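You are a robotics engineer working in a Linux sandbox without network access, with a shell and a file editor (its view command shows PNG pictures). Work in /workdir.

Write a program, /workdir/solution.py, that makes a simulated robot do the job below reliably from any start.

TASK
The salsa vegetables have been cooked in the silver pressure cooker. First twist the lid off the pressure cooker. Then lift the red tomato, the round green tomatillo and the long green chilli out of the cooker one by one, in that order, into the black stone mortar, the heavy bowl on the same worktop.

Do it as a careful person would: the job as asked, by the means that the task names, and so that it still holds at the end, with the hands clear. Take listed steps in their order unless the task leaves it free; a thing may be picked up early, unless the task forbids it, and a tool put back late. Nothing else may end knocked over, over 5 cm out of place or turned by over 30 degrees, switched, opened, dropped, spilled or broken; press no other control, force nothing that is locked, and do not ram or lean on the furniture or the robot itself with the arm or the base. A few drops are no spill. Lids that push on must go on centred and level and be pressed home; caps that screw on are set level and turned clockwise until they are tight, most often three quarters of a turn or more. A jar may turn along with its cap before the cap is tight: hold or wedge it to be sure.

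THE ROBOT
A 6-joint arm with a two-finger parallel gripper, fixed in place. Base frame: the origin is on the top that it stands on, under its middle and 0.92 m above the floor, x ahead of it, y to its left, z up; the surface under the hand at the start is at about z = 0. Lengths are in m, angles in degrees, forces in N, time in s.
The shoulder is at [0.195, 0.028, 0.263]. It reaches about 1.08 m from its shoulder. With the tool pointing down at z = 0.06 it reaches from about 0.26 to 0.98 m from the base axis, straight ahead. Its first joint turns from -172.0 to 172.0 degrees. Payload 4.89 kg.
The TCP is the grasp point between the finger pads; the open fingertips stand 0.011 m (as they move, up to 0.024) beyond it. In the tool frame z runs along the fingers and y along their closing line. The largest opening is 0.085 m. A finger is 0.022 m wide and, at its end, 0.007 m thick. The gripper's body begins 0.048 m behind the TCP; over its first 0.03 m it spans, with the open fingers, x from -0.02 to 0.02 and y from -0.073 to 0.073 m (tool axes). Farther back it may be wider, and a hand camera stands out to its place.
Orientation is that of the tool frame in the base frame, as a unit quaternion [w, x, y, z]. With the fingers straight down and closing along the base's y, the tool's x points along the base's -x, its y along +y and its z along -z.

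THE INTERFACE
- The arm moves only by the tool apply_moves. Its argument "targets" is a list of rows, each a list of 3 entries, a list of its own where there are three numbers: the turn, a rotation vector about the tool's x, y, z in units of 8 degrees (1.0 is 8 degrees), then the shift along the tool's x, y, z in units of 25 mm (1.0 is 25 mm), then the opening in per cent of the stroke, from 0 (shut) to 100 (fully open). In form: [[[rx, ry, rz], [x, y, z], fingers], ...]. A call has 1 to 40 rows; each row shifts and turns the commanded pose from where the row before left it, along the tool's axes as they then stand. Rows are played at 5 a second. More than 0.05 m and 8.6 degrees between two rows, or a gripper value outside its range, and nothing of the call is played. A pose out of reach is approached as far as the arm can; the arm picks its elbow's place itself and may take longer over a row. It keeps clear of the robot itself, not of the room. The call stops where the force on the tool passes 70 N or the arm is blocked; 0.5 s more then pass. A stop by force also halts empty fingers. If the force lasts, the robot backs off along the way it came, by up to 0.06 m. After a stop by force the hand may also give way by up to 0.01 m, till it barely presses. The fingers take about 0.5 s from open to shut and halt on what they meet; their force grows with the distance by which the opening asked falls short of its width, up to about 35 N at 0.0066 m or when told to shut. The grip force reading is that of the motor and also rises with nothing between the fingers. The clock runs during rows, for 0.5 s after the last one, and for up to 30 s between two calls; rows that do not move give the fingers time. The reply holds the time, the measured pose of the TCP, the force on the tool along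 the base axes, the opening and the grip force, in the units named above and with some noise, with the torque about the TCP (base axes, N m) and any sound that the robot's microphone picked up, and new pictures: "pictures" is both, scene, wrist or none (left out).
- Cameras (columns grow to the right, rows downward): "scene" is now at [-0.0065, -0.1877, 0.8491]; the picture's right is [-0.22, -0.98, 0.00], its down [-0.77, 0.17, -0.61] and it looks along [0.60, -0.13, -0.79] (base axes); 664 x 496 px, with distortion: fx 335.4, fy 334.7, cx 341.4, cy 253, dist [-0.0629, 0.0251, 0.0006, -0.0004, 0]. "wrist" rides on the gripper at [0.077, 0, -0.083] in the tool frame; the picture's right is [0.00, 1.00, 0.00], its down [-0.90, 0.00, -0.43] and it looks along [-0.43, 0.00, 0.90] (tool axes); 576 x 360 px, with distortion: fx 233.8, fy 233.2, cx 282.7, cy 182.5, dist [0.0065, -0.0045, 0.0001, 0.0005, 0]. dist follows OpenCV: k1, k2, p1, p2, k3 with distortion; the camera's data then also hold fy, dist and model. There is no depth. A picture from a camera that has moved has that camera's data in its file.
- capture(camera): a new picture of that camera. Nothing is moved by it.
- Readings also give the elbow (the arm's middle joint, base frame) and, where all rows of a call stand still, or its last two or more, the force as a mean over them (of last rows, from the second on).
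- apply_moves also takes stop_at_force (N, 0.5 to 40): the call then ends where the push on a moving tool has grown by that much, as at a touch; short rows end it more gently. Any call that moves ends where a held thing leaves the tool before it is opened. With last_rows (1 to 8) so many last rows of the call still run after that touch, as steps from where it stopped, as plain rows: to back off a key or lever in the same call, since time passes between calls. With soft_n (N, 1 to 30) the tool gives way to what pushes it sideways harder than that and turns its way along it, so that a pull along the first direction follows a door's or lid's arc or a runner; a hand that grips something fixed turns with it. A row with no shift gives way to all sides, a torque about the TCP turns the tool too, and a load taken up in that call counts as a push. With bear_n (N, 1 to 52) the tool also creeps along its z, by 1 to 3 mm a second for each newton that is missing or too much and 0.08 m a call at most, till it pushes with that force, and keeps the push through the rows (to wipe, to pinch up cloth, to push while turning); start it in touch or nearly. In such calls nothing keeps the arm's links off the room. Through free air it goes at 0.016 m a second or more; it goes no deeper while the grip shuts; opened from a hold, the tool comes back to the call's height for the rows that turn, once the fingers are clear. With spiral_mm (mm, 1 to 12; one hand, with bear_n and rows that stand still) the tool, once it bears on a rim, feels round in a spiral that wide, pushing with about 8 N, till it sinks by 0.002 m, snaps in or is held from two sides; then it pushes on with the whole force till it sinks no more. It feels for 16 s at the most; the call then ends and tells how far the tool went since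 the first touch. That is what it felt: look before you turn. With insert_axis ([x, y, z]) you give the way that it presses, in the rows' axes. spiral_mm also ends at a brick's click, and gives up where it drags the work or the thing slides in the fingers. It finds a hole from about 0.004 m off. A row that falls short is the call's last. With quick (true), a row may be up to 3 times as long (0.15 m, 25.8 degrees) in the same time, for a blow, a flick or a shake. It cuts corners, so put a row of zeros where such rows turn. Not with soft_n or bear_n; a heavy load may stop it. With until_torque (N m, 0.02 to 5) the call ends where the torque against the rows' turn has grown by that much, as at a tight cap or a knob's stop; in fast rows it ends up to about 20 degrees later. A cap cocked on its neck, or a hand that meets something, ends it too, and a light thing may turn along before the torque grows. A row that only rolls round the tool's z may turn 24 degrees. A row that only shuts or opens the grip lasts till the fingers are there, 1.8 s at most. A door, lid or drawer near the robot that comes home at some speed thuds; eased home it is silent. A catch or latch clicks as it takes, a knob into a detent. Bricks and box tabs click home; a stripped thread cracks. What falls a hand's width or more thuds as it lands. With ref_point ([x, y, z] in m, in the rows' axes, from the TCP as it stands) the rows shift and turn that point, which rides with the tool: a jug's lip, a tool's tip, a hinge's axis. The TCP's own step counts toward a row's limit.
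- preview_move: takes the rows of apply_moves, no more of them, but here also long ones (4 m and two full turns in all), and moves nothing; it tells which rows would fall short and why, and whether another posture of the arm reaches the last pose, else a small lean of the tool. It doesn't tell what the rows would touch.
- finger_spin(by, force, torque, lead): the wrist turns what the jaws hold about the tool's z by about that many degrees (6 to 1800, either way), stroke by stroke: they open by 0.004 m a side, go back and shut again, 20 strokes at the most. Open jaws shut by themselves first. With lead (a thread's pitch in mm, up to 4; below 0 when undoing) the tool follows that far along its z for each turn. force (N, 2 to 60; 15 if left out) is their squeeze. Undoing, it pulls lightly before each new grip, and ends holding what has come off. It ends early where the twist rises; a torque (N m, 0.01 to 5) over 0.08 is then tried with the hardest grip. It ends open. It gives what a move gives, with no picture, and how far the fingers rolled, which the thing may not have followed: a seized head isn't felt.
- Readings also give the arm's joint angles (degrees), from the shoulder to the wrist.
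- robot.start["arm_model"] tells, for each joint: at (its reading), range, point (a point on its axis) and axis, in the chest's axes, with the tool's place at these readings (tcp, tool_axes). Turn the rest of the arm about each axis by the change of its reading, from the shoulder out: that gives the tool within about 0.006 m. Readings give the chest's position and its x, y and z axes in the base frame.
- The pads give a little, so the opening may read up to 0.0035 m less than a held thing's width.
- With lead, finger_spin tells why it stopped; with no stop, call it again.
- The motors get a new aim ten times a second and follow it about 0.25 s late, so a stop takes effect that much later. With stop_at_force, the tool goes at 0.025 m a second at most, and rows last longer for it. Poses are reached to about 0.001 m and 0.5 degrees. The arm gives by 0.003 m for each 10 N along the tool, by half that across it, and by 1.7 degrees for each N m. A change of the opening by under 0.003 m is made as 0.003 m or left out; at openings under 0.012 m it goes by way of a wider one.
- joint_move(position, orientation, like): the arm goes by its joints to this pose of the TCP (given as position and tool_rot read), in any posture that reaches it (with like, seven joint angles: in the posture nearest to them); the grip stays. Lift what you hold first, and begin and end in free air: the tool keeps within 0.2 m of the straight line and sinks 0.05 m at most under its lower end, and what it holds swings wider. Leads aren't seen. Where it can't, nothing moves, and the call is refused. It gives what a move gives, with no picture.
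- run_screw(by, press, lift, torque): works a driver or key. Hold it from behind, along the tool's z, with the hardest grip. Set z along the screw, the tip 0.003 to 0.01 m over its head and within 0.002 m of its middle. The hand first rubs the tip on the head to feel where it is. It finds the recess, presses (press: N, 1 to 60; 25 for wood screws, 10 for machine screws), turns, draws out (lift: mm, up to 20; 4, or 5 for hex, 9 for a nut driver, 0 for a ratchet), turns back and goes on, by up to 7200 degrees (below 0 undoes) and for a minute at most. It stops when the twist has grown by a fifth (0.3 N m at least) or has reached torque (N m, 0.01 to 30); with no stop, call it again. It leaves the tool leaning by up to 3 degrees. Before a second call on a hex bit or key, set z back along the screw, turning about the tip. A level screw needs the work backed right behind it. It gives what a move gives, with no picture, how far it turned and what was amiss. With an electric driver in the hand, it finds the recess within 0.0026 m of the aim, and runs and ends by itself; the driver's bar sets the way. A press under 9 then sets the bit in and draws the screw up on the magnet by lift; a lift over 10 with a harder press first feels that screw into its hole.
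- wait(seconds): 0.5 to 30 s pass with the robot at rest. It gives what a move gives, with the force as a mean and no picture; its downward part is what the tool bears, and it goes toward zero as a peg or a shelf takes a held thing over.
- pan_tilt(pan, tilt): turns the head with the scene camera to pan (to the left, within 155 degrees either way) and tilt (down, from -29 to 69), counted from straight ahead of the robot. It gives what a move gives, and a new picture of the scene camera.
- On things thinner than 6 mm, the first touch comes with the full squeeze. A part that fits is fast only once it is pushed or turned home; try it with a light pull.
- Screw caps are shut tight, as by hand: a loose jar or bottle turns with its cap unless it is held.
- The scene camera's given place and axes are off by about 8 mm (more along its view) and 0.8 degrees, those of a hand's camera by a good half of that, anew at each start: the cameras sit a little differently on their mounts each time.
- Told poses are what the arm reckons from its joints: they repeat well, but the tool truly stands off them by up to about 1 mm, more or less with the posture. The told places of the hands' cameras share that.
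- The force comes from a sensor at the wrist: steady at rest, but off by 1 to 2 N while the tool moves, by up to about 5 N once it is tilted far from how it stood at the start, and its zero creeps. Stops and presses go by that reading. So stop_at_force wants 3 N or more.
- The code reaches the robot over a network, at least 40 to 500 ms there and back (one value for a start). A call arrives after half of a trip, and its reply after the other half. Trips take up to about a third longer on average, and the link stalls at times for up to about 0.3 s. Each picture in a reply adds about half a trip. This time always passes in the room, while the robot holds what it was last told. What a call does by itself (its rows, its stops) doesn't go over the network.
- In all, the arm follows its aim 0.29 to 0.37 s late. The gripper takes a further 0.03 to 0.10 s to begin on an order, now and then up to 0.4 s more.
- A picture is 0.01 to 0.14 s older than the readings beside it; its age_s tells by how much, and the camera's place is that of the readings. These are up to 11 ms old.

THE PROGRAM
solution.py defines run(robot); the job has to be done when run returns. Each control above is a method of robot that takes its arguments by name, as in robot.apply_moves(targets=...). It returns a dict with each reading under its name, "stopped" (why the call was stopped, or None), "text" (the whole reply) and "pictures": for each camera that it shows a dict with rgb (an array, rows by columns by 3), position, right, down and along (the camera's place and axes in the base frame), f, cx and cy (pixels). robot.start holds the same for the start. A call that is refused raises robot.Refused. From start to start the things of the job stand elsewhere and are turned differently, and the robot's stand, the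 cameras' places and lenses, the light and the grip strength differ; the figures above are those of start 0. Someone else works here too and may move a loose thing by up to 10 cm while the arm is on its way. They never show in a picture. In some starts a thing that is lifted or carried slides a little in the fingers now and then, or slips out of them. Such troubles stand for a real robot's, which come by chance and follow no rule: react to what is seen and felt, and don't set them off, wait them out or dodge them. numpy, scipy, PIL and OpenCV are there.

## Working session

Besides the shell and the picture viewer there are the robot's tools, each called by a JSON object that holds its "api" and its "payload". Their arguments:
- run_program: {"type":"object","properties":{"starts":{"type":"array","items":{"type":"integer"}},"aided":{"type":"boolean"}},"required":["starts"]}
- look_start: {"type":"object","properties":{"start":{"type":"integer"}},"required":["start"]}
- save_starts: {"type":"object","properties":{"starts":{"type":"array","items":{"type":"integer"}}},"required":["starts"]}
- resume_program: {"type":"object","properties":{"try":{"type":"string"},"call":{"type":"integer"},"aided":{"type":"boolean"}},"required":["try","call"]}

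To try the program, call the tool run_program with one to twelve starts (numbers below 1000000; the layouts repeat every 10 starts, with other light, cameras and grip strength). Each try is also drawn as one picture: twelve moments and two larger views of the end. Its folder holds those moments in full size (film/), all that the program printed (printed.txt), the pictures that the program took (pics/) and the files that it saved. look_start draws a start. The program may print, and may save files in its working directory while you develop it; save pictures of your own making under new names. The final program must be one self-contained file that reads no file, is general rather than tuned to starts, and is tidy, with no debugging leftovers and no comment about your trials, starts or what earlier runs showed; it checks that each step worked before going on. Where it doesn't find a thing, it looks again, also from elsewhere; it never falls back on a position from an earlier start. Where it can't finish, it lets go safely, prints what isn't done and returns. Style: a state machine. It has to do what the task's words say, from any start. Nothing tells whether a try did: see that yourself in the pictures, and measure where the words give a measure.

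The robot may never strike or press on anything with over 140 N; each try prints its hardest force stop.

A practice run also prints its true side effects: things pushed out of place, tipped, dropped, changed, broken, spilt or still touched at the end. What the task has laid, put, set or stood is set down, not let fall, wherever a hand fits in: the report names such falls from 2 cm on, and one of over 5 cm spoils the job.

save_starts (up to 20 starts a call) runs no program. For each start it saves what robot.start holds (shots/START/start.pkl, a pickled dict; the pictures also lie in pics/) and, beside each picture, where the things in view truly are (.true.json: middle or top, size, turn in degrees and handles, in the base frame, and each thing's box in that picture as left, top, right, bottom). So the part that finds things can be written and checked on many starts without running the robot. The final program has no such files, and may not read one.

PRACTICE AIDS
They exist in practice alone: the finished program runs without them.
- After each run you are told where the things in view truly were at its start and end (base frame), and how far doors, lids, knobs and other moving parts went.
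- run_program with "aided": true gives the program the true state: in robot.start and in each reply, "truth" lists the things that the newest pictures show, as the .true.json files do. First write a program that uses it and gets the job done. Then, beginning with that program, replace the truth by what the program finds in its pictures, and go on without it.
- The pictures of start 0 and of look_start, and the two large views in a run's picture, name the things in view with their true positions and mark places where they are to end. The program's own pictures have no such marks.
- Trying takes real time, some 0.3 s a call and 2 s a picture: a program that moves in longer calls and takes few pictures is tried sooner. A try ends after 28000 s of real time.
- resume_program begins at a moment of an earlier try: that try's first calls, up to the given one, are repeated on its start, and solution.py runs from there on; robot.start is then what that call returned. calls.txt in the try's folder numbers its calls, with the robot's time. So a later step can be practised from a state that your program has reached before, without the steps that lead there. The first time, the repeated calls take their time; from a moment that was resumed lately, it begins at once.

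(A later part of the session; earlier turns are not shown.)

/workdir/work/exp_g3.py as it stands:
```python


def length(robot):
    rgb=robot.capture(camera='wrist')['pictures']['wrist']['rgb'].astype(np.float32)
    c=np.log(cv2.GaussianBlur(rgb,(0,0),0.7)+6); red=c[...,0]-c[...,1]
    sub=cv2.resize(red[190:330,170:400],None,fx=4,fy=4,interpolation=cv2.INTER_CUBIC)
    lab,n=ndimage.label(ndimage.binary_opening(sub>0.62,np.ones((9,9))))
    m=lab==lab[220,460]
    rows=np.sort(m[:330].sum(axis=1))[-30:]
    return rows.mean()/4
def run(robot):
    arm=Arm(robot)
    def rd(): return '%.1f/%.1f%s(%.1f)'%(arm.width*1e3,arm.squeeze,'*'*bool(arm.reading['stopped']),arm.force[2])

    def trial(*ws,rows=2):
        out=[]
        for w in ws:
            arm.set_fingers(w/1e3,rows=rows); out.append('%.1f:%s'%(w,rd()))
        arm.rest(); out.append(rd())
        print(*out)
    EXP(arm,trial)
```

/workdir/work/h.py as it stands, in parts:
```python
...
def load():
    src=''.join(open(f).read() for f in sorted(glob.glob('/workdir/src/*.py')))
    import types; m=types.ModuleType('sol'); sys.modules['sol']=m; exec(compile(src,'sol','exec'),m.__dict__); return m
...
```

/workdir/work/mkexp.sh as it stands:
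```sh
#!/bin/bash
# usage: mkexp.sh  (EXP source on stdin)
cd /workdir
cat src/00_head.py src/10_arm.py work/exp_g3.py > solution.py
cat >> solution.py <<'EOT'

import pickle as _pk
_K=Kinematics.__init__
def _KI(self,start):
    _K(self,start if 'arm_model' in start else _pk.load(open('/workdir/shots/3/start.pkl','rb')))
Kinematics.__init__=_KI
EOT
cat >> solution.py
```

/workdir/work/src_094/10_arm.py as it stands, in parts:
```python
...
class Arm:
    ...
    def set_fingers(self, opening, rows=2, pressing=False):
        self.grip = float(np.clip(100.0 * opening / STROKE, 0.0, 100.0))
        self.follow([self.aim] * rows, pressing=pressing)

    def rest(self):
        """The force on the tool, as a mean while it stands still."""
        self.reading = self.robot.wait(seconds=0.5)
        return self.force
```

```bash
cd /workdir; awk '/> search_worktop/{f=1} f' runs/096_start41/trace.txt | cut -c1-170 | head -150; ls runs/096_start42/pics | head -60 | tr '\n' ' '
```

```text
> search_worktop 200.3
     #86 apply rows 8 g 85.0  203.4 [0.5594, -0.5136, 0.3526] [0.4, 0.3, 1.2] 0.0853 0.2  
     #88 apply rows 9 g 85.0  206.7 [0.6667, -0.3136, 0.3517] [0.1, -0.2, 1.0] 0.0853 0.0  
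     #90 apply rows 9 g 85.0  210.0 [0.7701, -0.1117, 0.3516] [0.3, 0.0, 0.9] 0.0853 0.1  
     #92 apply rows 9 g 85.0  213.3 [0.8466, 0.0864, 0.3564] [0.0, -0.2, 0.6] 0.0853 0.0  
     #93 apply rows 2 g 85.0  214.6 [0.8451, 0.0852, 0.3583] [0.1, -0.1, 0.1] 0.0853 0.0  
     #95 apply rows 23 g 85.0  220.7 [0.5078, -0.447, 0.4726] [-0.4, 0.5, 1.2] 0.0853 0.1  
     #97 apply rows 15 g 85.0  225.2 [0.514, -0.0961, 0.4727] [0.2, -0.7, 0.7] 0.0853 0.1  
     #99 apply rows 12 g 85.0  229.1 [0.2549, 0.0492, 0.353] [0.3, 0.2, 0.5] 0.0853 0.0  
    plan_grasp ('tomato', [0.1976, 0.0373, 0.023], -146, [0.2061, 0.034, 0.032], [[16.0, 43.0, -0.0], 133.0], 0.085, 'merit', -0.0085)
     #101 apply rows 23 g 85.0  237.2 [0.2064, 0.0345, 0.301] [1.3, -0.5, 2.2] 0.0853 0.0  
     #102 apply rows 3 g 85.0  238.7 [0.2058, 0.0346, 0.2604] [1.3, -1.0, 2.1] 0.0853 0.1  
     #103 apply rows 40 g 85.0 {'stop_at_force': 6.0} 247.7 [0.2066, 0.0327, 0.0644] [1.4, -0.6, 2.0] 0.0853 0.1  
     #104 apply rows 4 g 85.0 {'stop_at_force': 6.0} 249.4 [0.2067, 0.0318, 0.0451] [1.4, -0.8, 1.9] 0.0853 0.0  
   feel False 249.4 [0.2067, 0.0318, 0.0451] [1.4, -0.8, 1.9] 0.0853 0.0
     #105 apply rows 7 g 85.0 {'stop_at_force': 4.0} 251.7 [0.2061, 0.0338, 0.0318] [1.6, -0.9, 1.9] 0.0853 0.1  
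   feel False 251.7 [0.2061, 0.0338, 0.0318] [1.6, -0.9, 1.9] 0.0853 0.1
     #106 apply rows 2 g 66.6  253.3 [0.2061, 0.0339, 0.0318] [1.8, -0.6, 1.8] 0.0672 0.1  
     #107 wait  {'seconds': 0.5} 254.6 [0.2061, 0.0339, 0.0318] [1.8, -1.0, 2.1] 0.0672 0.3  
     #108 apply rows 2 g 73.0  256.1 [0.2061, 0.0339, 0.0318] [1.8, -1.2, 1.9] 0.0732 0.0  
     #109 apply rows 2 g 65.0  257.7 [0.2061, 0.0339, 0.0318] [2.0, -0.8, 1.9] 0.0652 0.1  
     #110 wait  {'seconds': 0.5} 258.9 [0.2061, 0.0339, 0.0318] [2.0, -0.7, 1.8] 0.0652 0.4  
> withdraw 258.9
     #111 apply rows 4 g 65.0  260.7 [0.226, 0.0262, 0.0525] [1.7, -0.7, 1.6] 0.0652 0.1  
     #112 apply rows 15 g 65.0  264.6 [0.2269, 0.0264, 0.2599] [1.2, -0.9, 2.1] 0.0652 0.2  
> check_mortar 264.6
     #113 apply rows 4 g 65.0  266.4 [0.227, 0.0261, 0.3295] [1.6, -0.8, 1.7] 0.0652 0.1  
     #114 apply rows 24 g 85.0  272.1 [0.8457, 0.0851, 0.357] [-0.5, 0.0, 0.3] 0.0853 0.1  
     #116 apply rows 8 g 85.0  275.3 [0.8513, 0.1215, 0.3523] [0.0, -0.3, 0.3] 0.0853 0.1  
     #117 apply rows 2 g 85.0  276.6 [0.8496, 0.1229, 0.3527] [0.4, -0.3, 0.5] 0.0853 0.1  
> fetch 276.6
     #119 apply rows 25 g 85.0  283.2 [0.5596, -0.5146, 0.3531] [-0.1, 0.0, 0.7] 0.0853 0.1  
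     #121 apply rows 8 g 85.0  286.2 [0.576, -0.478, 0.3534] [0.0, 0.0, 0.4] 0.0853 0.0  
> search_worktop 286.2
     #123 apply rows 8 g 85.0  289.4 [0.5601, -0.5142, 0.3536] [0.2, 0.4, 0.7] 0.0853 0.0  
     #125 apply rows 9 g 85.0  292.6 [0.6673, -0.3136, 0.3529] [-0.1, -0.3, 0.6] 0.0853 0.1  
     #127 apply rows 9 g 85.0  295.9 [0.7691, -0.1119, 0.3529] [0.1, -1.0, -0.1] 0.0853 0.1  
     #129 apply rows 9 g 85.0  299.2 [0.8446, 0.086, 0.3579] [-0.4, -0.3, 0.7] 0.0853 0.0  
     #131 apply rows 23 g 85.0  305.3 [0.5078, -0.4465, 0.4734] [0.0, -0.3, 1.2] 0.0853 0.0  
     #133 apply rows 15 g 85.0  309.8 [0.5133, -0.0955, 0.4733] [0.4, -0.3, 0.3] 0.0853 0.1  
     #135 apply rows 12 g 85.0  313.6 [0.2529, 0.0469, 0.3525] [0.3, -0.1, 0.6] 0.0853 0.1  
    plan_grasp ('tomato', [0.1961, 0.0356, 0.023], -147, [0.2046, 0.0321, 0.032], [[17.0, 42.0, -0.0], 132.0], 0.085, 'merit', -0.0085)
     #137 apply rows 23 g 85.0  321.7 [0.2041, 0.0315, 0.3003] [1.3, -0.9, 1.8] 0.0853 0.0  
     #138 apply rows 3 g 85.0  323.2 [0.204, 0.0314, 0.2607] [1.3, -0.6, 2.2] 0.0853 0.1  
     #139 apply rows 40 g 85.0 {'stop_at_force': 6.0} 332.2 [0.2051, 0.0288, 0.0644] [1.6, -0.7, 2.9] 0.0853 0.0  
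     #140 apply rows 4 g 85.0 {'stop_at_force': 6.0} 334.0 [0.2046, 0.032, 0.0432] [1.8, -1.4, 2.1] 0.0853 0.0  
   feel False 334.0 [0.2046, 0.032, 0.0432] [1.8, -1.4, 2.1] 0.0853 0.0
     #141 apply rows 7 g 85.0 {'stop_at_force': 4.0} 336.3 [0.2044, 0.0316, 0.0312] [1.6, -0.9, 1.7] 0.0853 0.1  
   feel False 336.3 [0.2044, 0.0316, 0.0312] [1.6, -0.9, 1.7] 0.0853 0.1
     #142 apply rows 2 g 66.6  337.9 [0.2044, 0.0314, 0.0313] [1.4, -0.4, 1.8] 0.0672 0.5  
     #143 wait  {'seconds': 0.5} 339.2 [0.2044, 0.0314, 0.0313] [1.7, -0.7, 2.1] 0.0672 1.1  
     #144 apply rows 2 g 73.9  340.7 [0.2044, 0.0314, 0.0313] [1.5, -0.8, 1.5] 0.0744 0.1  
     #145 apply rows 2 g 65.9  342.0 [0.2044, 0.0314, 0.0312] [1.9, -0.5, 1.8] 0.0664 0.2  
     #146 wait  {'seconds': 0.5} 343.3 [0.2044, 0.0314, 0.0312] [1.7, -0.4, 1.6] 0.0664 0.3  
     #147 apply rows 2 g 73.0  344.9 [0.2045, 0.0314, 0.0312] [1.6, -0.7, 1.7] 0.0732 0.0  
     #148 apply rows 2 g 65.0  346.4 [0.2045, 0.0315, 0.0312] [1.9, -0.3, 1.8] 0.0656 0.4  
     #149 wait  {'seconds': 0.5} 347.7 [0.2045, 0.0315, 0.0312] [1.7, -0.8, 1.6] 0.0656 0.4  
> withdraw 347.7
     #150 apply rows 4 g 65.0  349.4 [0.2238, 0.0234, 0.0528] [1.4, -0.6, 1.5] 0.0652 0.0  
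     #151 apply rows 15 g 65.0  353.3 [0.2242, 0.0238, 0.2594] [1.6, -0.8, 2.0] 0.0652 0.0  
> check_mortar 353.3
     #152 apply rows 4 g 65.0  355.1 [0.2238, 0.0237, 0.3291] [1.0, -1.5, 1.8] 0.0652 0.1  
     #153 apply rows 24 g 85.0  360.8 [0.8442, 0.0844, 0.3558] [0.2, -0.5, 0.5] 0.0853 0.1  
     #154 apply rows 2 g 85.0  362.1 [0.8455, 0.0849, 0.3582] [-0.1, -0.7, 0.0] 0.0853 0.1  
     #156 apply rows 8 g 85.0  365.3 [0.8499, 0.1228, 0.3533] [-0.2, -0.9, 0.6] 0.0853 0.0  
> fetch 365.3
     #158 apply rows 25 g 85.0  371.9 [0.5606, -0.5136, 0.3527] [-0.1, -0.5, 1.0] 0.0853 0.1  
     #160 apply rows 8 g 85.0  375.1 [0.5747, -0.478, 0.3525] [0.0, -0.3, 0.4] 0.0853 0.2  
> search_worktop 375.1
     #162 apply rows 8 g 85.0  378.1 [0.5597, -0.5135, 0.353] [-0.1, 0.0, 0.5] 0.0853 0.0  
     #164 apply rows 9 g 85.0  381.5 [0.6677, -0.3131, 0.3528] [0.3, -1.1, 0.8] 0.0853 0.2  
     #166 apply rows 9 g 85.0  384.7 [0.7696, -0.1118, 0.3526] [-0.1, -0.7, 0.8] 0.0853 0.0  
     #168 apply rows 9 g 85.0  388.0 [0.8454, 0.0861, 0.3578] [-0.2, -0.7, 0.6] 0.0853 0.1  
     #170 apply rows 23 g 85.0  394.1 [0.5092, -0.4465, 0.4729] [0.1, 0.0, 0.8] 0.0853 0.1  
     #172 apply rows 15 g 85.0  398.6 [0.5139, -0.0956, 0.4729] [0.2, -1.0, 0.0] 0.0853 0.1  
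     #174 apply rows 12 g 85.0  402.4 [0.2522, 0.0437, 0.352] [0.6, -0.4, 0.4] 0.0853 0.0  
    plan_grasp ('tomato', [0.1947, 0.0338, 0.023], -148, [0.2031, 0.0301, 0.032], [[18.0, 42.0, -0.0], 131.0], 0.085, 'merit', -0.0083)
     #176 apply rows 22 g 85.0  410.5 [0.2033, 0.0295, 0.2992] [1.5, -1.3, 2.6] 0.0853 0.0  
     #177 apply rows 3 g 85.0  412.0 [0.2036, 0.0293, 0.2591] [1.4, -0.8, 2.4] 0.0853 0.1  
     #178 apply rows 40 g 85.0 {'stop_at_force': 6.0} 420.9 [0.2044, 0.027, 0.0629] [1.3, -1.1, 2.0] 0.0853 0.0  
     #179 apply rows 4 g 85.0 {'stop_at_force': 6.0} 422.7 [0.2032, 0.0299, 0.0438] [1.2, -1.2, 1.8] 0.0853 0.2  
   feel False 422.7 [0.2032, 0.0299, 0.0438] [1.2, -1.2, 1.8] 0.0853 0.2
     #180 apply rows 7 g 85.0 {'stop_at_force': 4.0} 425.0 [0.2036, 0.0301, 0.0318] [1.6, -1.0, 2.3] 0.0853 0.1  
   feel False 425.0 [0.2036, 0.0301, 0.0318] [1.6, -1.0, 2.3] 0.0853 0.1
     #181 apply rows 2 g 66.6  426.6 [0.2036, 0.0301, 0.0318] [1.8, -0.8, 2.2] 0.0672 0.3  
     #182 wait  {'seconds': 0.5} 427.8 [0.2036, 0.0301, 0.0318] [2.0, -0.6, 2.1] 0.0672 0.0  
     #183 apply rows 2 g 73.0  429.4 [0.2036, 0.0301, 0.0318] [1.7, -1.3, 2.4] 0.0732 0.1  
     #184 apply rows 2 g 65.0  430.9 [0.2037, 0.0302, 0.0317] [1.8, -0.8, 2.4] 0.0652 0.1  
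     #185 wait  {'seconds': 0.5} 432.2 [0.2037, 0.0301, 0.0317] [1.7, -0.7, 2.0] 0.0652 0.0  
> withdraw 432.2
     #186 apply rows 4 g 65.0  433.9 [0.2228, 0.0215, 0.0534] [1.4, -0.8, 2.3] 0.0652 0.1  
     #187 apply rows 15 g 65.0  437.8 [0.2227, 0.022, 0.2597] [1.5, -1.2, 1.9] 0.0652 0.0  
> check_mortar 437.8
     #188 apply rows 4 g 65.0  439.6 [0.2224, 0.0217, 0.3296] [1.9, -0.8, 1.7] 0.0652 0.0  
     #189 apply rows 23 g 85.0  445.1 [0.8443, 0.0874, 0.3569] [0.3, -0.2, 0.4] 0.0853 0.0  
     #191 apply rows 8 g 85.0  448.2 [0.8488, 0.1234, 0.3514] [0.3, -0.4, 0.2] 0.0853 0.0  
     #192 apply rows 2 g 85.0  449.6 [0.8503, 0.1219, 0.3528] [0.6, -0.1, 0.1] 0.0853 0.1  
> fetch 449.6
     #194 apply rows 25 g 85.0  456.1 [0.5608, -0.5146, 0.3544] [0.6, -0.1, 0.9] 0.0853 0.1  
     #196 apply rows 8 g 85.0  459.2 [0.5772, -0.4778, 0.3543] [-0.5, -0.3, 1.1] 0.0853 0.1  
     #197 apply rows 2 g 85.0  460.5 [0.5762, -0.4778, 0.3534] [0.4, -0.4, 0.9] 0.0853 0.1  
> search_worktop 460.5
     #199 apply rows 8 g 85.0  463.6 [0.559, -0.5145, 0.3533] [0.3, 0.0, 0.1] 0.0853 0.1  
     #201 apply rows 9 g 85.0  466.9 [0.6664, -0.3143, 0.3527] [-0.4, -1.0, 0.8] 0.0853 0.0  
     #203 apply rows 9 g 85.0  470.2 [0.7691, -0.1112, 0.3516] [0.0, -0.8, 0.6] 0.0853 0.0  
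     #205 apply rows 9 g 85.0  473.5 [0.8448, 0.0857, 0.3563] [0.1, -0.5, 0.8] 0.0853 0.0  
     #207 apply rows 23 g 85.0  479.6 [0.5087, -0.4468, 0.4727] [0.2, 0.1, 0.4] 0.0853 0.1  
     #209 apply rows 15 g 85.0  484.1 [0.5133, -0.0959, 0.4716] [0.5, -0.5, 0.5] 0.0853 0.0  
     #211 apply rows 12 g 85.0  487.9 [0.2509, 0.0427, 0.3521] [0.6, -0.2, 0.7] 0.0853 0.0  
    plan_grasp ('tomato', [0.1942, 0.0324, 0.023], -148, [0.2025, 0.0288, 0.032], [[18.0, 42.0, -0.0], 131.0], 0.085, 'merit', -0.0083)
     #213 apply rows 22 g 85.0  495.8 [0.2016, 0.0275, 0.2994] [1.6, -0.6, 2.3] 0.0853 0.1  
     #214 apply rows 3 g 85.0  497.3 [0.2011, 0.0274, 0.2591] [1.7, -1.1, 2.0] 0.0853 0.0  
     #215 apply rows 2 g 85.0  498.7 [0.2034, 0.0281, 0.2602] [1.4, -0.9, 2.2] 0.0853 0.0  
     #216 apply rows 40 g 85.0 {'stop_at_force': 6.0} 505.2 [0.2036, 0.0264, 0.1269] [1.2, -0.9, 2.5] 0.0853 0.1  
> withdraw 505.2
     #217 apply rows 4 g 85.0  507.2 [0.2226, 0.0183, 0.1481] [1.7, -0.7, 1.9] 0.0853 0.0  
     #218 apply rows 9 g 85.0  509.9 [0.2229, 0.0181, 0.2603] [1.0, -1.0, 1.9] 0.0853 0.1  
> check_mortar 509.9
     #219 apply rows 4 g 85.0  511.6 [0.2226, 0.0181, 0.3301] [1.4, -1.0, 1.8] 0.0853 0.1  
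     #220 apply rows 23 g 85.0  517.2 [0.8441, 0.0888, 0.3585] [-0.4, -0.3, 0.4] 0.0853 0.1  
     #221 apply rows 2 g 85.0  518.5 [0.8458, 0.0855, 0.358] [-0.5, -0.5, 0.7] 0.0853 0.0  
     #223 apply rows 8 g 85.0  521.6 [0.8505, 0.1224, 0.3526] [-0.3, -0.5, 0.7] 0.0853 0.1  
> fetch 521.6
     #225 apply rows 25 g 85.0  528.2 [0.5564, -0.5132, 0.3535] [0.0, -0.5, 0.4] 0.0853 0.1  
     #226 apply rows 2 g 85.0  529.5 [0.5605, -0.5138, 0.3527] [0.0, -0.2, 0.7] 0.0853 0.1  
     #228 apply rows 8 g 85.0  532.6 [0.5758, -0.4771, 0.3526] [-0.1, -0.1, 0.7] 0.0853 0.1  
> search_worktop 532.6
     #230 apply rows 8 g 85.0  535.7 [0.5597, -0.5142, 0.3529] [0.1, -0.1, 0.7] 0.0853 0.1  
     #232 apply rows 9 g 85.0  539.0 [0.666, -0.3137, 0.3519] [-0.4, -0.7, 0.6] 0.0853 0.0  
     #234 apply rows 9 g 85.0  542.2 [0.7675, -0.1106, 0.351] [0.4, -0.5, 0.8] 0.0853 0.1  
     #235 apply rows 2 g 85.0  543.5 [0.7693, -0.1124, 0.3532] [-0.4, -0.5, 0.7] 0.0853 0.2  
     #237 apply rows 9 g 85.0  547.0 [0.8461, 0.0857, 0.3589] [-0.1, -0.6, 0.3] 0.0853 0.0  
     #239 apply rows 23 g 85.0  553.0 [0.5079, -0.4465, 0.4719] [-0.2, -0.3, 0.1] 0.0853 0.0  
     #241 apply rows 15 g 85.0  557.5 [0.5147, -0.0951, 0.4735] [0.5, -0.7, 0.6] 0.0853 0.0  
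     #243 apply rows 12 g 85.0  561.3 [0.2523, 0.0449, 0.3534] [0.5, -0.7, 0.8] 0.0853 0.0  
    plan_grasp ('tomato', [0.1945, 0.0329, 0.023], -150, [0.2028, 0.029, 0.032], [[19.0, 41.0, -0.0], 129.0], 0.085, 'merit', -0.0081)
     #245 apply rows 22 g 85.0  569.2 [0.2031, 0.0303, 0.3006] [1.3, -1.1, 2.9] 0.0853 0.1  
     #246 apply rows 3 g 85.0  570.8 [0.2033, 0.0302, 0.2608] [1.4, -1.1, 2.6] 0.0853 0.2  
     #247 apply rows 40 g 85.0 {'stop_at_force': 6.0} 577.5 [0.2038, 0.0291, 0.1237] [1.2, -1.2, 1.8] 0.0853 0.1  
> withdraw 577.5
     #248 apply rows 4 g 85.0  579.5 [0.2234, 0.0197, 0.1445] [0.8, -1.0, 1.9] 0.0853 0.1  
     #249 apply rows 9 g 85.0  582.2 [0.2231, 0.0199, 0.2596] [1.2, -1.0, 2.0] 0.0853 0.0  
> check_mortar 582.2
     #250 apply rows 4 g 85.0  584.0 [0.2238, 0.0203, 0.3299] [1.1, -1.0, 1.9] 0.0853 0.1  
     #251 apply rows 23 g 85.0  589.6 [0.8452, 0.0869, 0.3551] [-0.3, -0.4, 0.3] 0.0853 0.1  
     #252 apply rows 2 g 85.0  590.9 [0.8456, 0.0856, 0.359] [-0.3, -0.1, 0.5] 0.0853 0.0  
     #254 apply rows 8 g 85.0  594.0 [0.85, 0.1222, 0.3536] [-0.1, -1.0, 0.4] 0.0853 0.0  
> fetch 594.0
     #256 apply rows 25 g 85.0  600.6 [0.5594, -0.5135, 0.3541] [-0.5, -0.6, 0.4] 0.0853 0.0  
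     #258 apply rows 8 g 85.0  603.7 [0.5751, -0.4784, 0.3541] [-0.2, -0.3, 0.5] 0.0853 0.0  
000_scene.json 000_scene.png 000_wrist.json 000_wrist.png 003_wrist.json 003_wrist.png 006_wrist.json 006_wrist.png 008_wrist.json 008_wrist.png 011_wrist.json 011_wrist.png 014_wrist.json 014_wrist.png 027_wrist.json 027_wrist.png 040_wrist.json 040_wrist.png 042_wrist.json 042_wrist.png 045_wrist.json 045_wrist.png 070_wrist.json 070_wrist.png 072_wrist.json 072_wrist.png 099_wrist.json 099_wrist.png 101_wrist.json 101_wrist.png 105_wrist.json 105_wrist.png 107_wrist.json 107_wrist.png 109_wrist.json 109_wrist.png 111_wrist.json 111_wrist.png 114_wrist.json 114_wrist.png 139_wrist.json 139_wrist.png 141_wrist.json 141_wrist.png 144_wrist.json 144_wrist.png 146_wrist.json 146_wrist.png 148_wrist.json 148_wrist.png 150_wrist.json 150_wrist.png 152_wrist.json 152_wrist.png 188_wrist.json 188_wrist.png 190_wrist.json 190_wrist.png 193_wrist.json 193_wrist.png 
```

View /workdir/runs/096_start46/film.png

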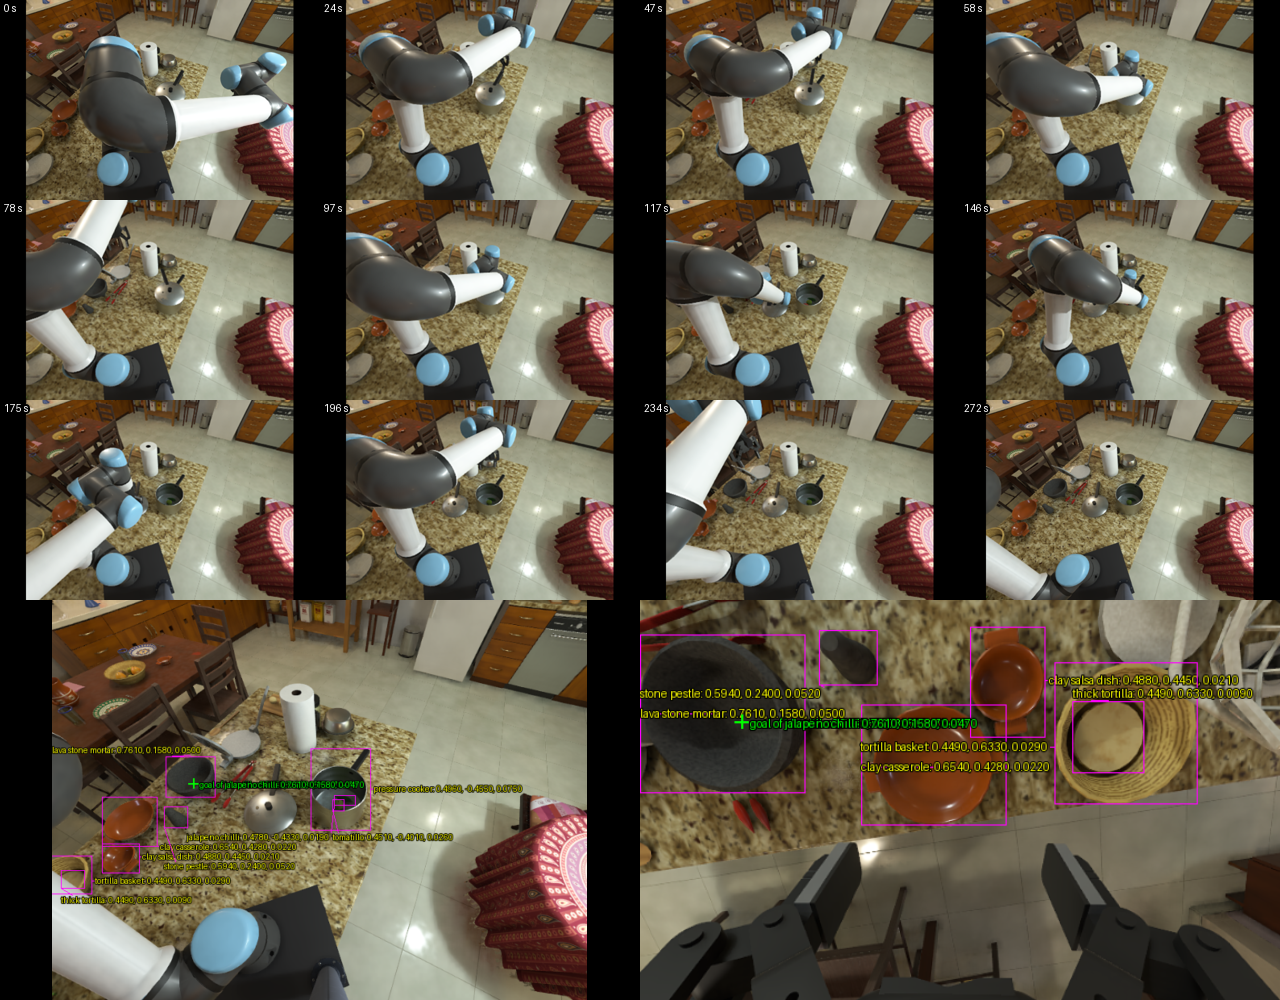

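```bash
cd /workdir; cat work/tags.py; python3 - <<'EOF'
import pickle,cv2,numpy as np
L=pickle.load(open('runs/096_start46/log.pkl','rb'))
ims=[l['pictures']['wrist']['rgb'] for l in L if l['tag']=='search_worktop']
print(len(ims))
L2=pickle.load(open('runs/096_start42/log.pkl','rb'))
i2=[l['pictures']['wrist']['rgb'] for l in L2 if l['tag']=='search_worktop']
ims=ims[:13]+i2[2:4]
ims=[cv2.resize(i,None,fx=0.8,fy=0.8,interpolation=cv2.INTER_AREA) for i in ims]
while len(ims)%3: ims.append(ims[0]*0)
m=np.vstack([np.hstack(ims[i:i+3]) for i in range(0,len(ims),3)])
cv2.imwrite('work/m46.png',m[...,::-1])
for l in L:
    for t in l.get('truth') or []:
        if 'tomato' in t['name'] and l['tag']=='search_worktop': print(t['centre'])
EOF
cat src/20_eye.py | sed -n 95,140p
```

```text
import sys,pickle,cv2,numpy as np
out,cols,sc,tags=sys.argv[1],int(sys.argv[2]),float(sys.argv[3]),sys.argv[4].split(',')
ims=[]
for d in sys.argv[5:]:
    for l in pickle.load(open(d+'/log.pkl','rb')):
        if l.get('tag') in tags:
            im=cv2.resize(l['pictures']['wrist']['rgb'],None,fx=sc,fy=sc,interpolation=cv2.INTER_AREA).copy()
            cv2.putText(im,d[5:]+' '+l['tag'],(3,12),0,0.4,(255,255,0),1); ims.append(im)
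while len(ims)%cols: ims.append(0*ims[0])
cv2.imwrite(out,np.vstack([np.hstack(ims[i:i+cols]) for i in range(0,len(ims),cols)])[:,:,::-1])
16
[0.093, 0.137, 0.023]
        a, b = rays[match[:, 0]], other_rays[match[:, 1]]
        near = np.linalg.norm(misfit(np.zeros(6), first, a, second, b), axis=1) < 30.0
        if near.sum() >= 30:
            flat = cv2.findHomography(a[near, :2], b[near, :2], cv2.RANSAC, 0.004)[1].ravel() > 0
            if flat.sum() >= 30:
                pairs.append((first, a[near][flat], second, b[near][flat]))
    if len(pairs) < 3:
        return None
    expected = np.array([0.02] * 3 + [0.03] * 3)
    fit = least_squares(
        lambda m: np.concatenate([misfit(m, *pair).ravel() for pair in pairs] + [m / expected]),
        np.zeros(6), loss="soft_l1", f_scale=0.5, x_scale=0.01)
    return fit.x if np.median(np.abs(fit.fun)) < 0.6 else None


class Eye:
    """Carries the hand camera to its viewpoints."""

    def __init__(self, robot, arm):
        self.robot, self.arm = robot, arm
        self.mount = np.zeros(6)

    def picture(self):
        data = self.robot.capture(camera="wrist")["pictures"]["wrist"]
        return Picture(data, self.arm, self.mount)

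    def look(self, target, height, yaw, aslant=0.0):
        """A picture with `target` clear of the fingers.

        The camera stands `aslant` behind the target as seen along `yaw`, or as near as it reaches.
        """
        self.arm.rise(TRAVEL_Z)
        self.arm.grip = 100.0
        for back in np.arange(aslant, 0.31, 0.03):
            pitch = 12.0 - np.degrees(np.arctan2(back, height - 0.1))
            for facing, away in ((yaw, yaw), (bearing(target), bearing(target))):
                rot = hand_down(facing, pitch)
                position = level(target, height) - back * heading(away) - rot @ CAMERA_AT
                if self.arm.reaches(position, rot):
                    self.arm.move(position, rot)
                    return self.picture()
        raise Setback("a viewpoint is out of reach")
```

View /workdir/work/m46.png

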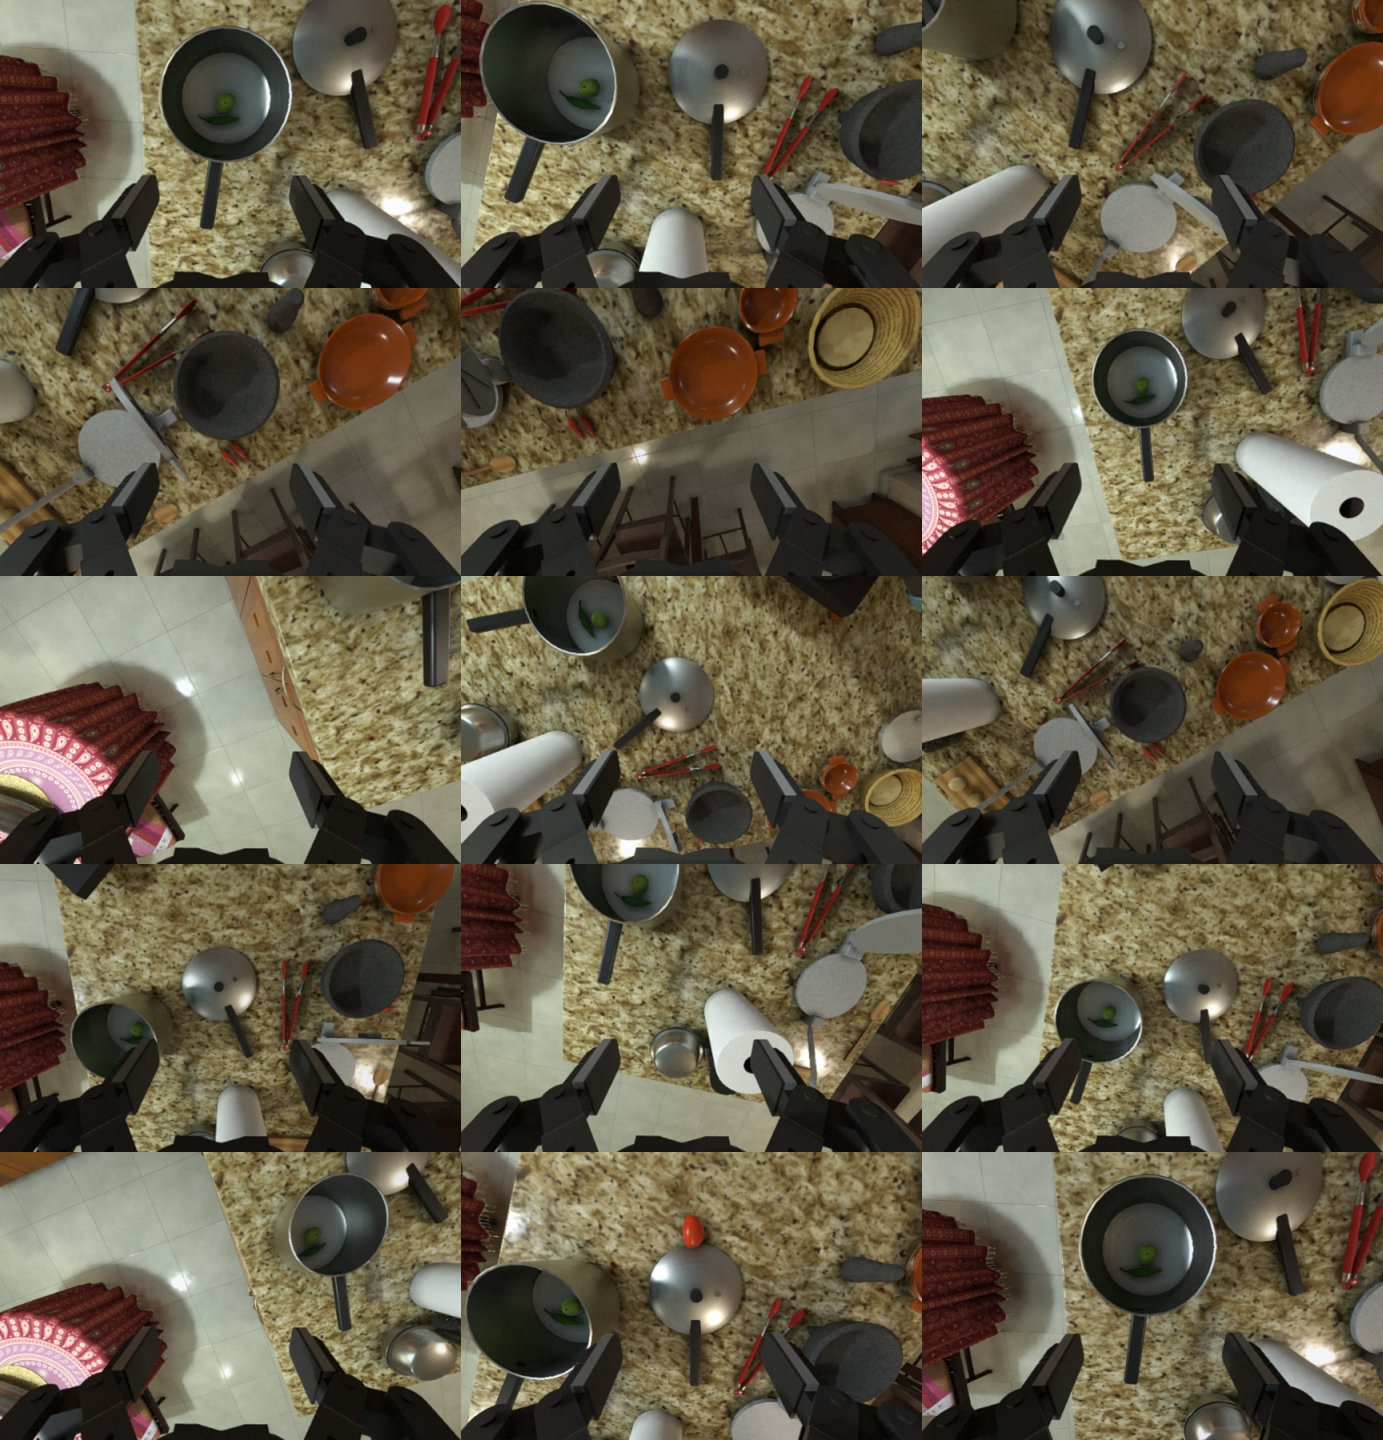

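```bash
cd /workdir; cat > work/e5.py <<'EOF'
def EXP(arm,trial):
    for _ in range(WAITS): arm.rest()
    out=[]
    for i in range(40):
        arm.set_fingers(0.060); arm.set_fingers(W/1e3); st='*'*bool(arm.reading['stopped']); a='%.1f/%.1f%s'%(arm.width*1e3,arm.squeeze,st); arm.rest()
        out.append(a+'>%.1f/%.1f'%(arm.width*1e3,arm.squeeze))
        if arm.squeeze<0.6: break
    print(*out)
    for w in (45.5,44.8,44.1):
        trial(w+7,w)
        if arm.squeeze>0.8: break
EOF
(cat work/e5.py; echo "WAITS=0; W=46.2") | work/mkexp.sh
```

```text
(no output)
```

{"api": "resume_program", "payload": {"try": "080_start43", "call": 114, "aided": true}}

```text
start 43: the program ran to its end; ended at 330 s after 69 calls; force stops 0; side effects: plum tomato is still touched; picture: runs/097_start43/film.png
truly, at the start (base frame, m): pressure cooker middle [0.534, -0.491, 0.075], turned 45.0 degrees; lava stone mortar middle [0.796, 0.118, 0.05], turned 139.0 degrees; stone pestle middle [0.629, 0.205, 0.052], turned 45.0 degrees; tortilla press lid middle [0.885, 0.009, 0.143], turned to 112.0 degrees (shut 0.0, open 112.0)
truly, at the end (base frame, m): pressure cooker middle [0.533, -0.489, 0.075], turned 40.0 degrees; plum tomato middle [0.238, -0.321, 0.023], turned 94.0 degrees; jalapeno chilli middle [0.514, -0.467, 0.019], turned 40.0 degrees
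truly, parts that move: tortilla press lid turns from 0 (shut) to 112 (open) degrees: 112 at the start, 112 to 112 on the way, 112 at the end
46.8/1.8>46.8/2.3 47.3/1.1>47.3/1.1 46.8/2.0>46.8/1.9 46.8/1.3>46.8/1.2 45.6/3.8>45.6/4.3 46.8/1.9>46.8/2.1 47.3/1.4>47.3/1.0 46.3/1.8>46.3/2.2 46.8/0.7>46.8/1.2 45.6/4.4>45.6/4.6 46.8/1.3>46.8/1.3 45.6/4.6>45.6/4.4 46.8/0.9>46.8/1.3 46.8/0.1>46.8/0.8 47.3/0.9>47.3/0.9 47.3/0.3>47.3/0.8 46.3/1.8>46.3/1.3 46.8/1.0>46.8/1.6 46.8/0.1>46.8/0.9 46.8/0.4>46.8/0.4
52.5:52.8/0.0(-0.6) 45.5:46.8/0.0*(-0.6) 46.8/0.0(-0.4)
51.8:52.1/0.0(-0.4) 44.8:44.9/0.1(0.0) 44.9/0.7(-0.1)
51.1:50.9/0.1(-0.3) 44.1:43.9/0.6(0.1) 43.9/1.1(0.2)
```

```bash
cd /workdir; (cat work/e5.py; echo "WAITS=1; W=46.2") | work/mkexp.sh
```

```text
(no output)
```

{"api": "resume_program", "payload": {"try": "080_start43", "call": 114, "aided": true}}

```text
start 43: the program ran to its end; ended at 282 s after 31 calls; force stops 0; side effects: plum tomato is still touched; picture: runs/098_start43/film.png
truly, at the start (base frame, m): pressure cooker middle [0.534, -0.491, 0.075], turned 45.0 degrees; lava stone mortar middle [0.796, 0.118, 0.05], turned 139.0 degrees; stone pestle middle [0.629, 0.205, 0.052], turned 45.0 degrees; tortilla press lid middle [0.885, 0.009, 0.143], turned to 112.0 degrees (shut 0.0, open 112.0)
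truly, at the end (base frame, m): pressure cooker middle [0.533, -0.489, 0.075], turned 40.0 degrees; plum tomato middle [0.238, -0.321, 0.023], turned 93.0 degrees; jalapeno chilli middle [0.514, -0.467, 0.019], turned 40.0 degrees
truly, parts that move: tortilla press lid turns from 0 (shut) to 112 (open) degrees: 112 at the start, 112 to 112 on the way, 112 at the end
46.8/1.8>46.8/1.9 45.6/4.7>45.6/4.7 46.8/1.2>46.8/1.2 45.6/3.6>45.6/4.1 46.8/1.2>46.8/1.4 46.8/0.8>46.8/0.6 47.3/0.7>47.3/0.4
52.5:53.3/0.0(-0.1) 45.5:47.5/0.0*(-0.2) 44.4/0.1(-0.5)
51.8:51.6/0.1(-0.6) 44.8:44.4/0.0(-0.3) 44.4/0.5(-0.3)
51.1:51.6/0.0(-0.2) 44.1:44.9/0.1(-0.2) 44.9/0.1(-0.3)
```

```bash
cd /workdir; (cat work/e5.py; echo "WAITS=2; W=46.2") | work/mkexp.sh
```

```text
(no output)
```

{"api": "resume_program", "payload": {"try": "080_start43", "call": 114, "aided": true}}

```text
start 43: the program ran to its end; ended at 298 s after 44 calls; force stops 0; side effects: plum tomato is still touched; picture: runs/099_start43/film.png
truly, at the start (base frame, m): pressure cooker middle [0.534, -0.491, 0.075], turned 45.0 degrees; lava stone mortar middle [0.796, 0.118, 0.05], turned 139.0 degrees; stone pestle middle [0.629, 0.205, 0.052], turned 45.0 degrees; tortilla press lid middle [0.885, 0.009, 0.143], turned to 112.0 degrees (shut 0.0, open 112.0)
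truly, at the end (base frame, m): pressure cooker middle [0.533, -0.489, 0.075], turned 40.0 degrees; plum tomato middle [0.238, -0.321, 0.023], turned 93.0 degrees; jalapeno chilli middle [0.514, -0.467, 0.019], turned 40.0 degrees
truly, parts that move: tortilla press lid turns from 0 (shut) to 112 (open) degrees: 112 at the start, 112 to 112 on the way, 112 at the end
46.8/1.6>46.8/2.0 45.6/4.8>45.6/4.6 46.8/1.2>46.8/1.3 45.6/4.1>45.6/3.8 46.8/1.5>46.8/1.9 45.6/4.3>45.6/4.7 46.8/1.4>46.8/1.6 47.3/1.3>47.3/1.4 46.3/1.2>46.3/2.1 46.8/1.4>46.8/1.3 47.3/1.3>47.3/0.5
52.5:52.8/0.1(-0.1) 45.5:45.1/0.0*(0.0) 45.1/0.0(-0.1)
51.8:52.3/0.1(0.0) 44.8:45.1/0.1(-0.2) 45.1/0.2(-0.2)
51.1:51.1/0.0(-0.3) 44.1:44.4/0.2(0.1) 44.4/0.2(-0.2)
```

```bash
cd /workdir; (cat work/e5.py; echo "WAITS=1; W=43.0") | work/mkexp.sh
```

```text
(no output)
```

{"api": "resume_program", "payload": {"try": "080_start43", "call": 114, "aided": true}}

```text
start 43: the program ran to its end; ended at 259 s after 13 calls; force stops 0; side effects: none; picture: runs/100_start43/film.png
truly, at the start (base frame, m): pressure cooker middle [0.534, -0.491, 0.075], turned 45.0 degrees; lava stone mortar middle [0.796, 0.118, 0.05], turned 139.0 degrees; stone pestle middle [0.629, 0.205, 0.052], turned 45.0 degrees; tortilla press lid middle [0.885, 0.009, 0.143], turned to 112.0 degrees (shut 0.0, open 112.0)
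truly, at the end (base frame, m): pressure cooker middle [0.533, -0.489, 0.075], turned 40.0 degrees; plum tomato middle [0.239, -0.321, 0.022], turned 91.0 degrees; jalapeno chilli middle [0.514, -0.467, 0.019], turned 40.0 degrees
truly, parts that move: tortilla press lid turns from 0 (shut) to 112 (open) degrees: 112 at the start, 112 to 112 on the way, 112 at the end
43.7/0.2*>43.7/0.0
52.5:52.3/0.1(-0.4) 45.5:45.6/0.1(-0.1) 45.6/0.1(-0.2)
51.8:51.6/0.0(0.1) 44.8:44.4/0.1(0.0) 44.4/0.0(-0.1)
51.1:51.6/0.0(-0.1) 44.1:44.4/0.2(-0.1) 44.4/0.0(-0.1)
```

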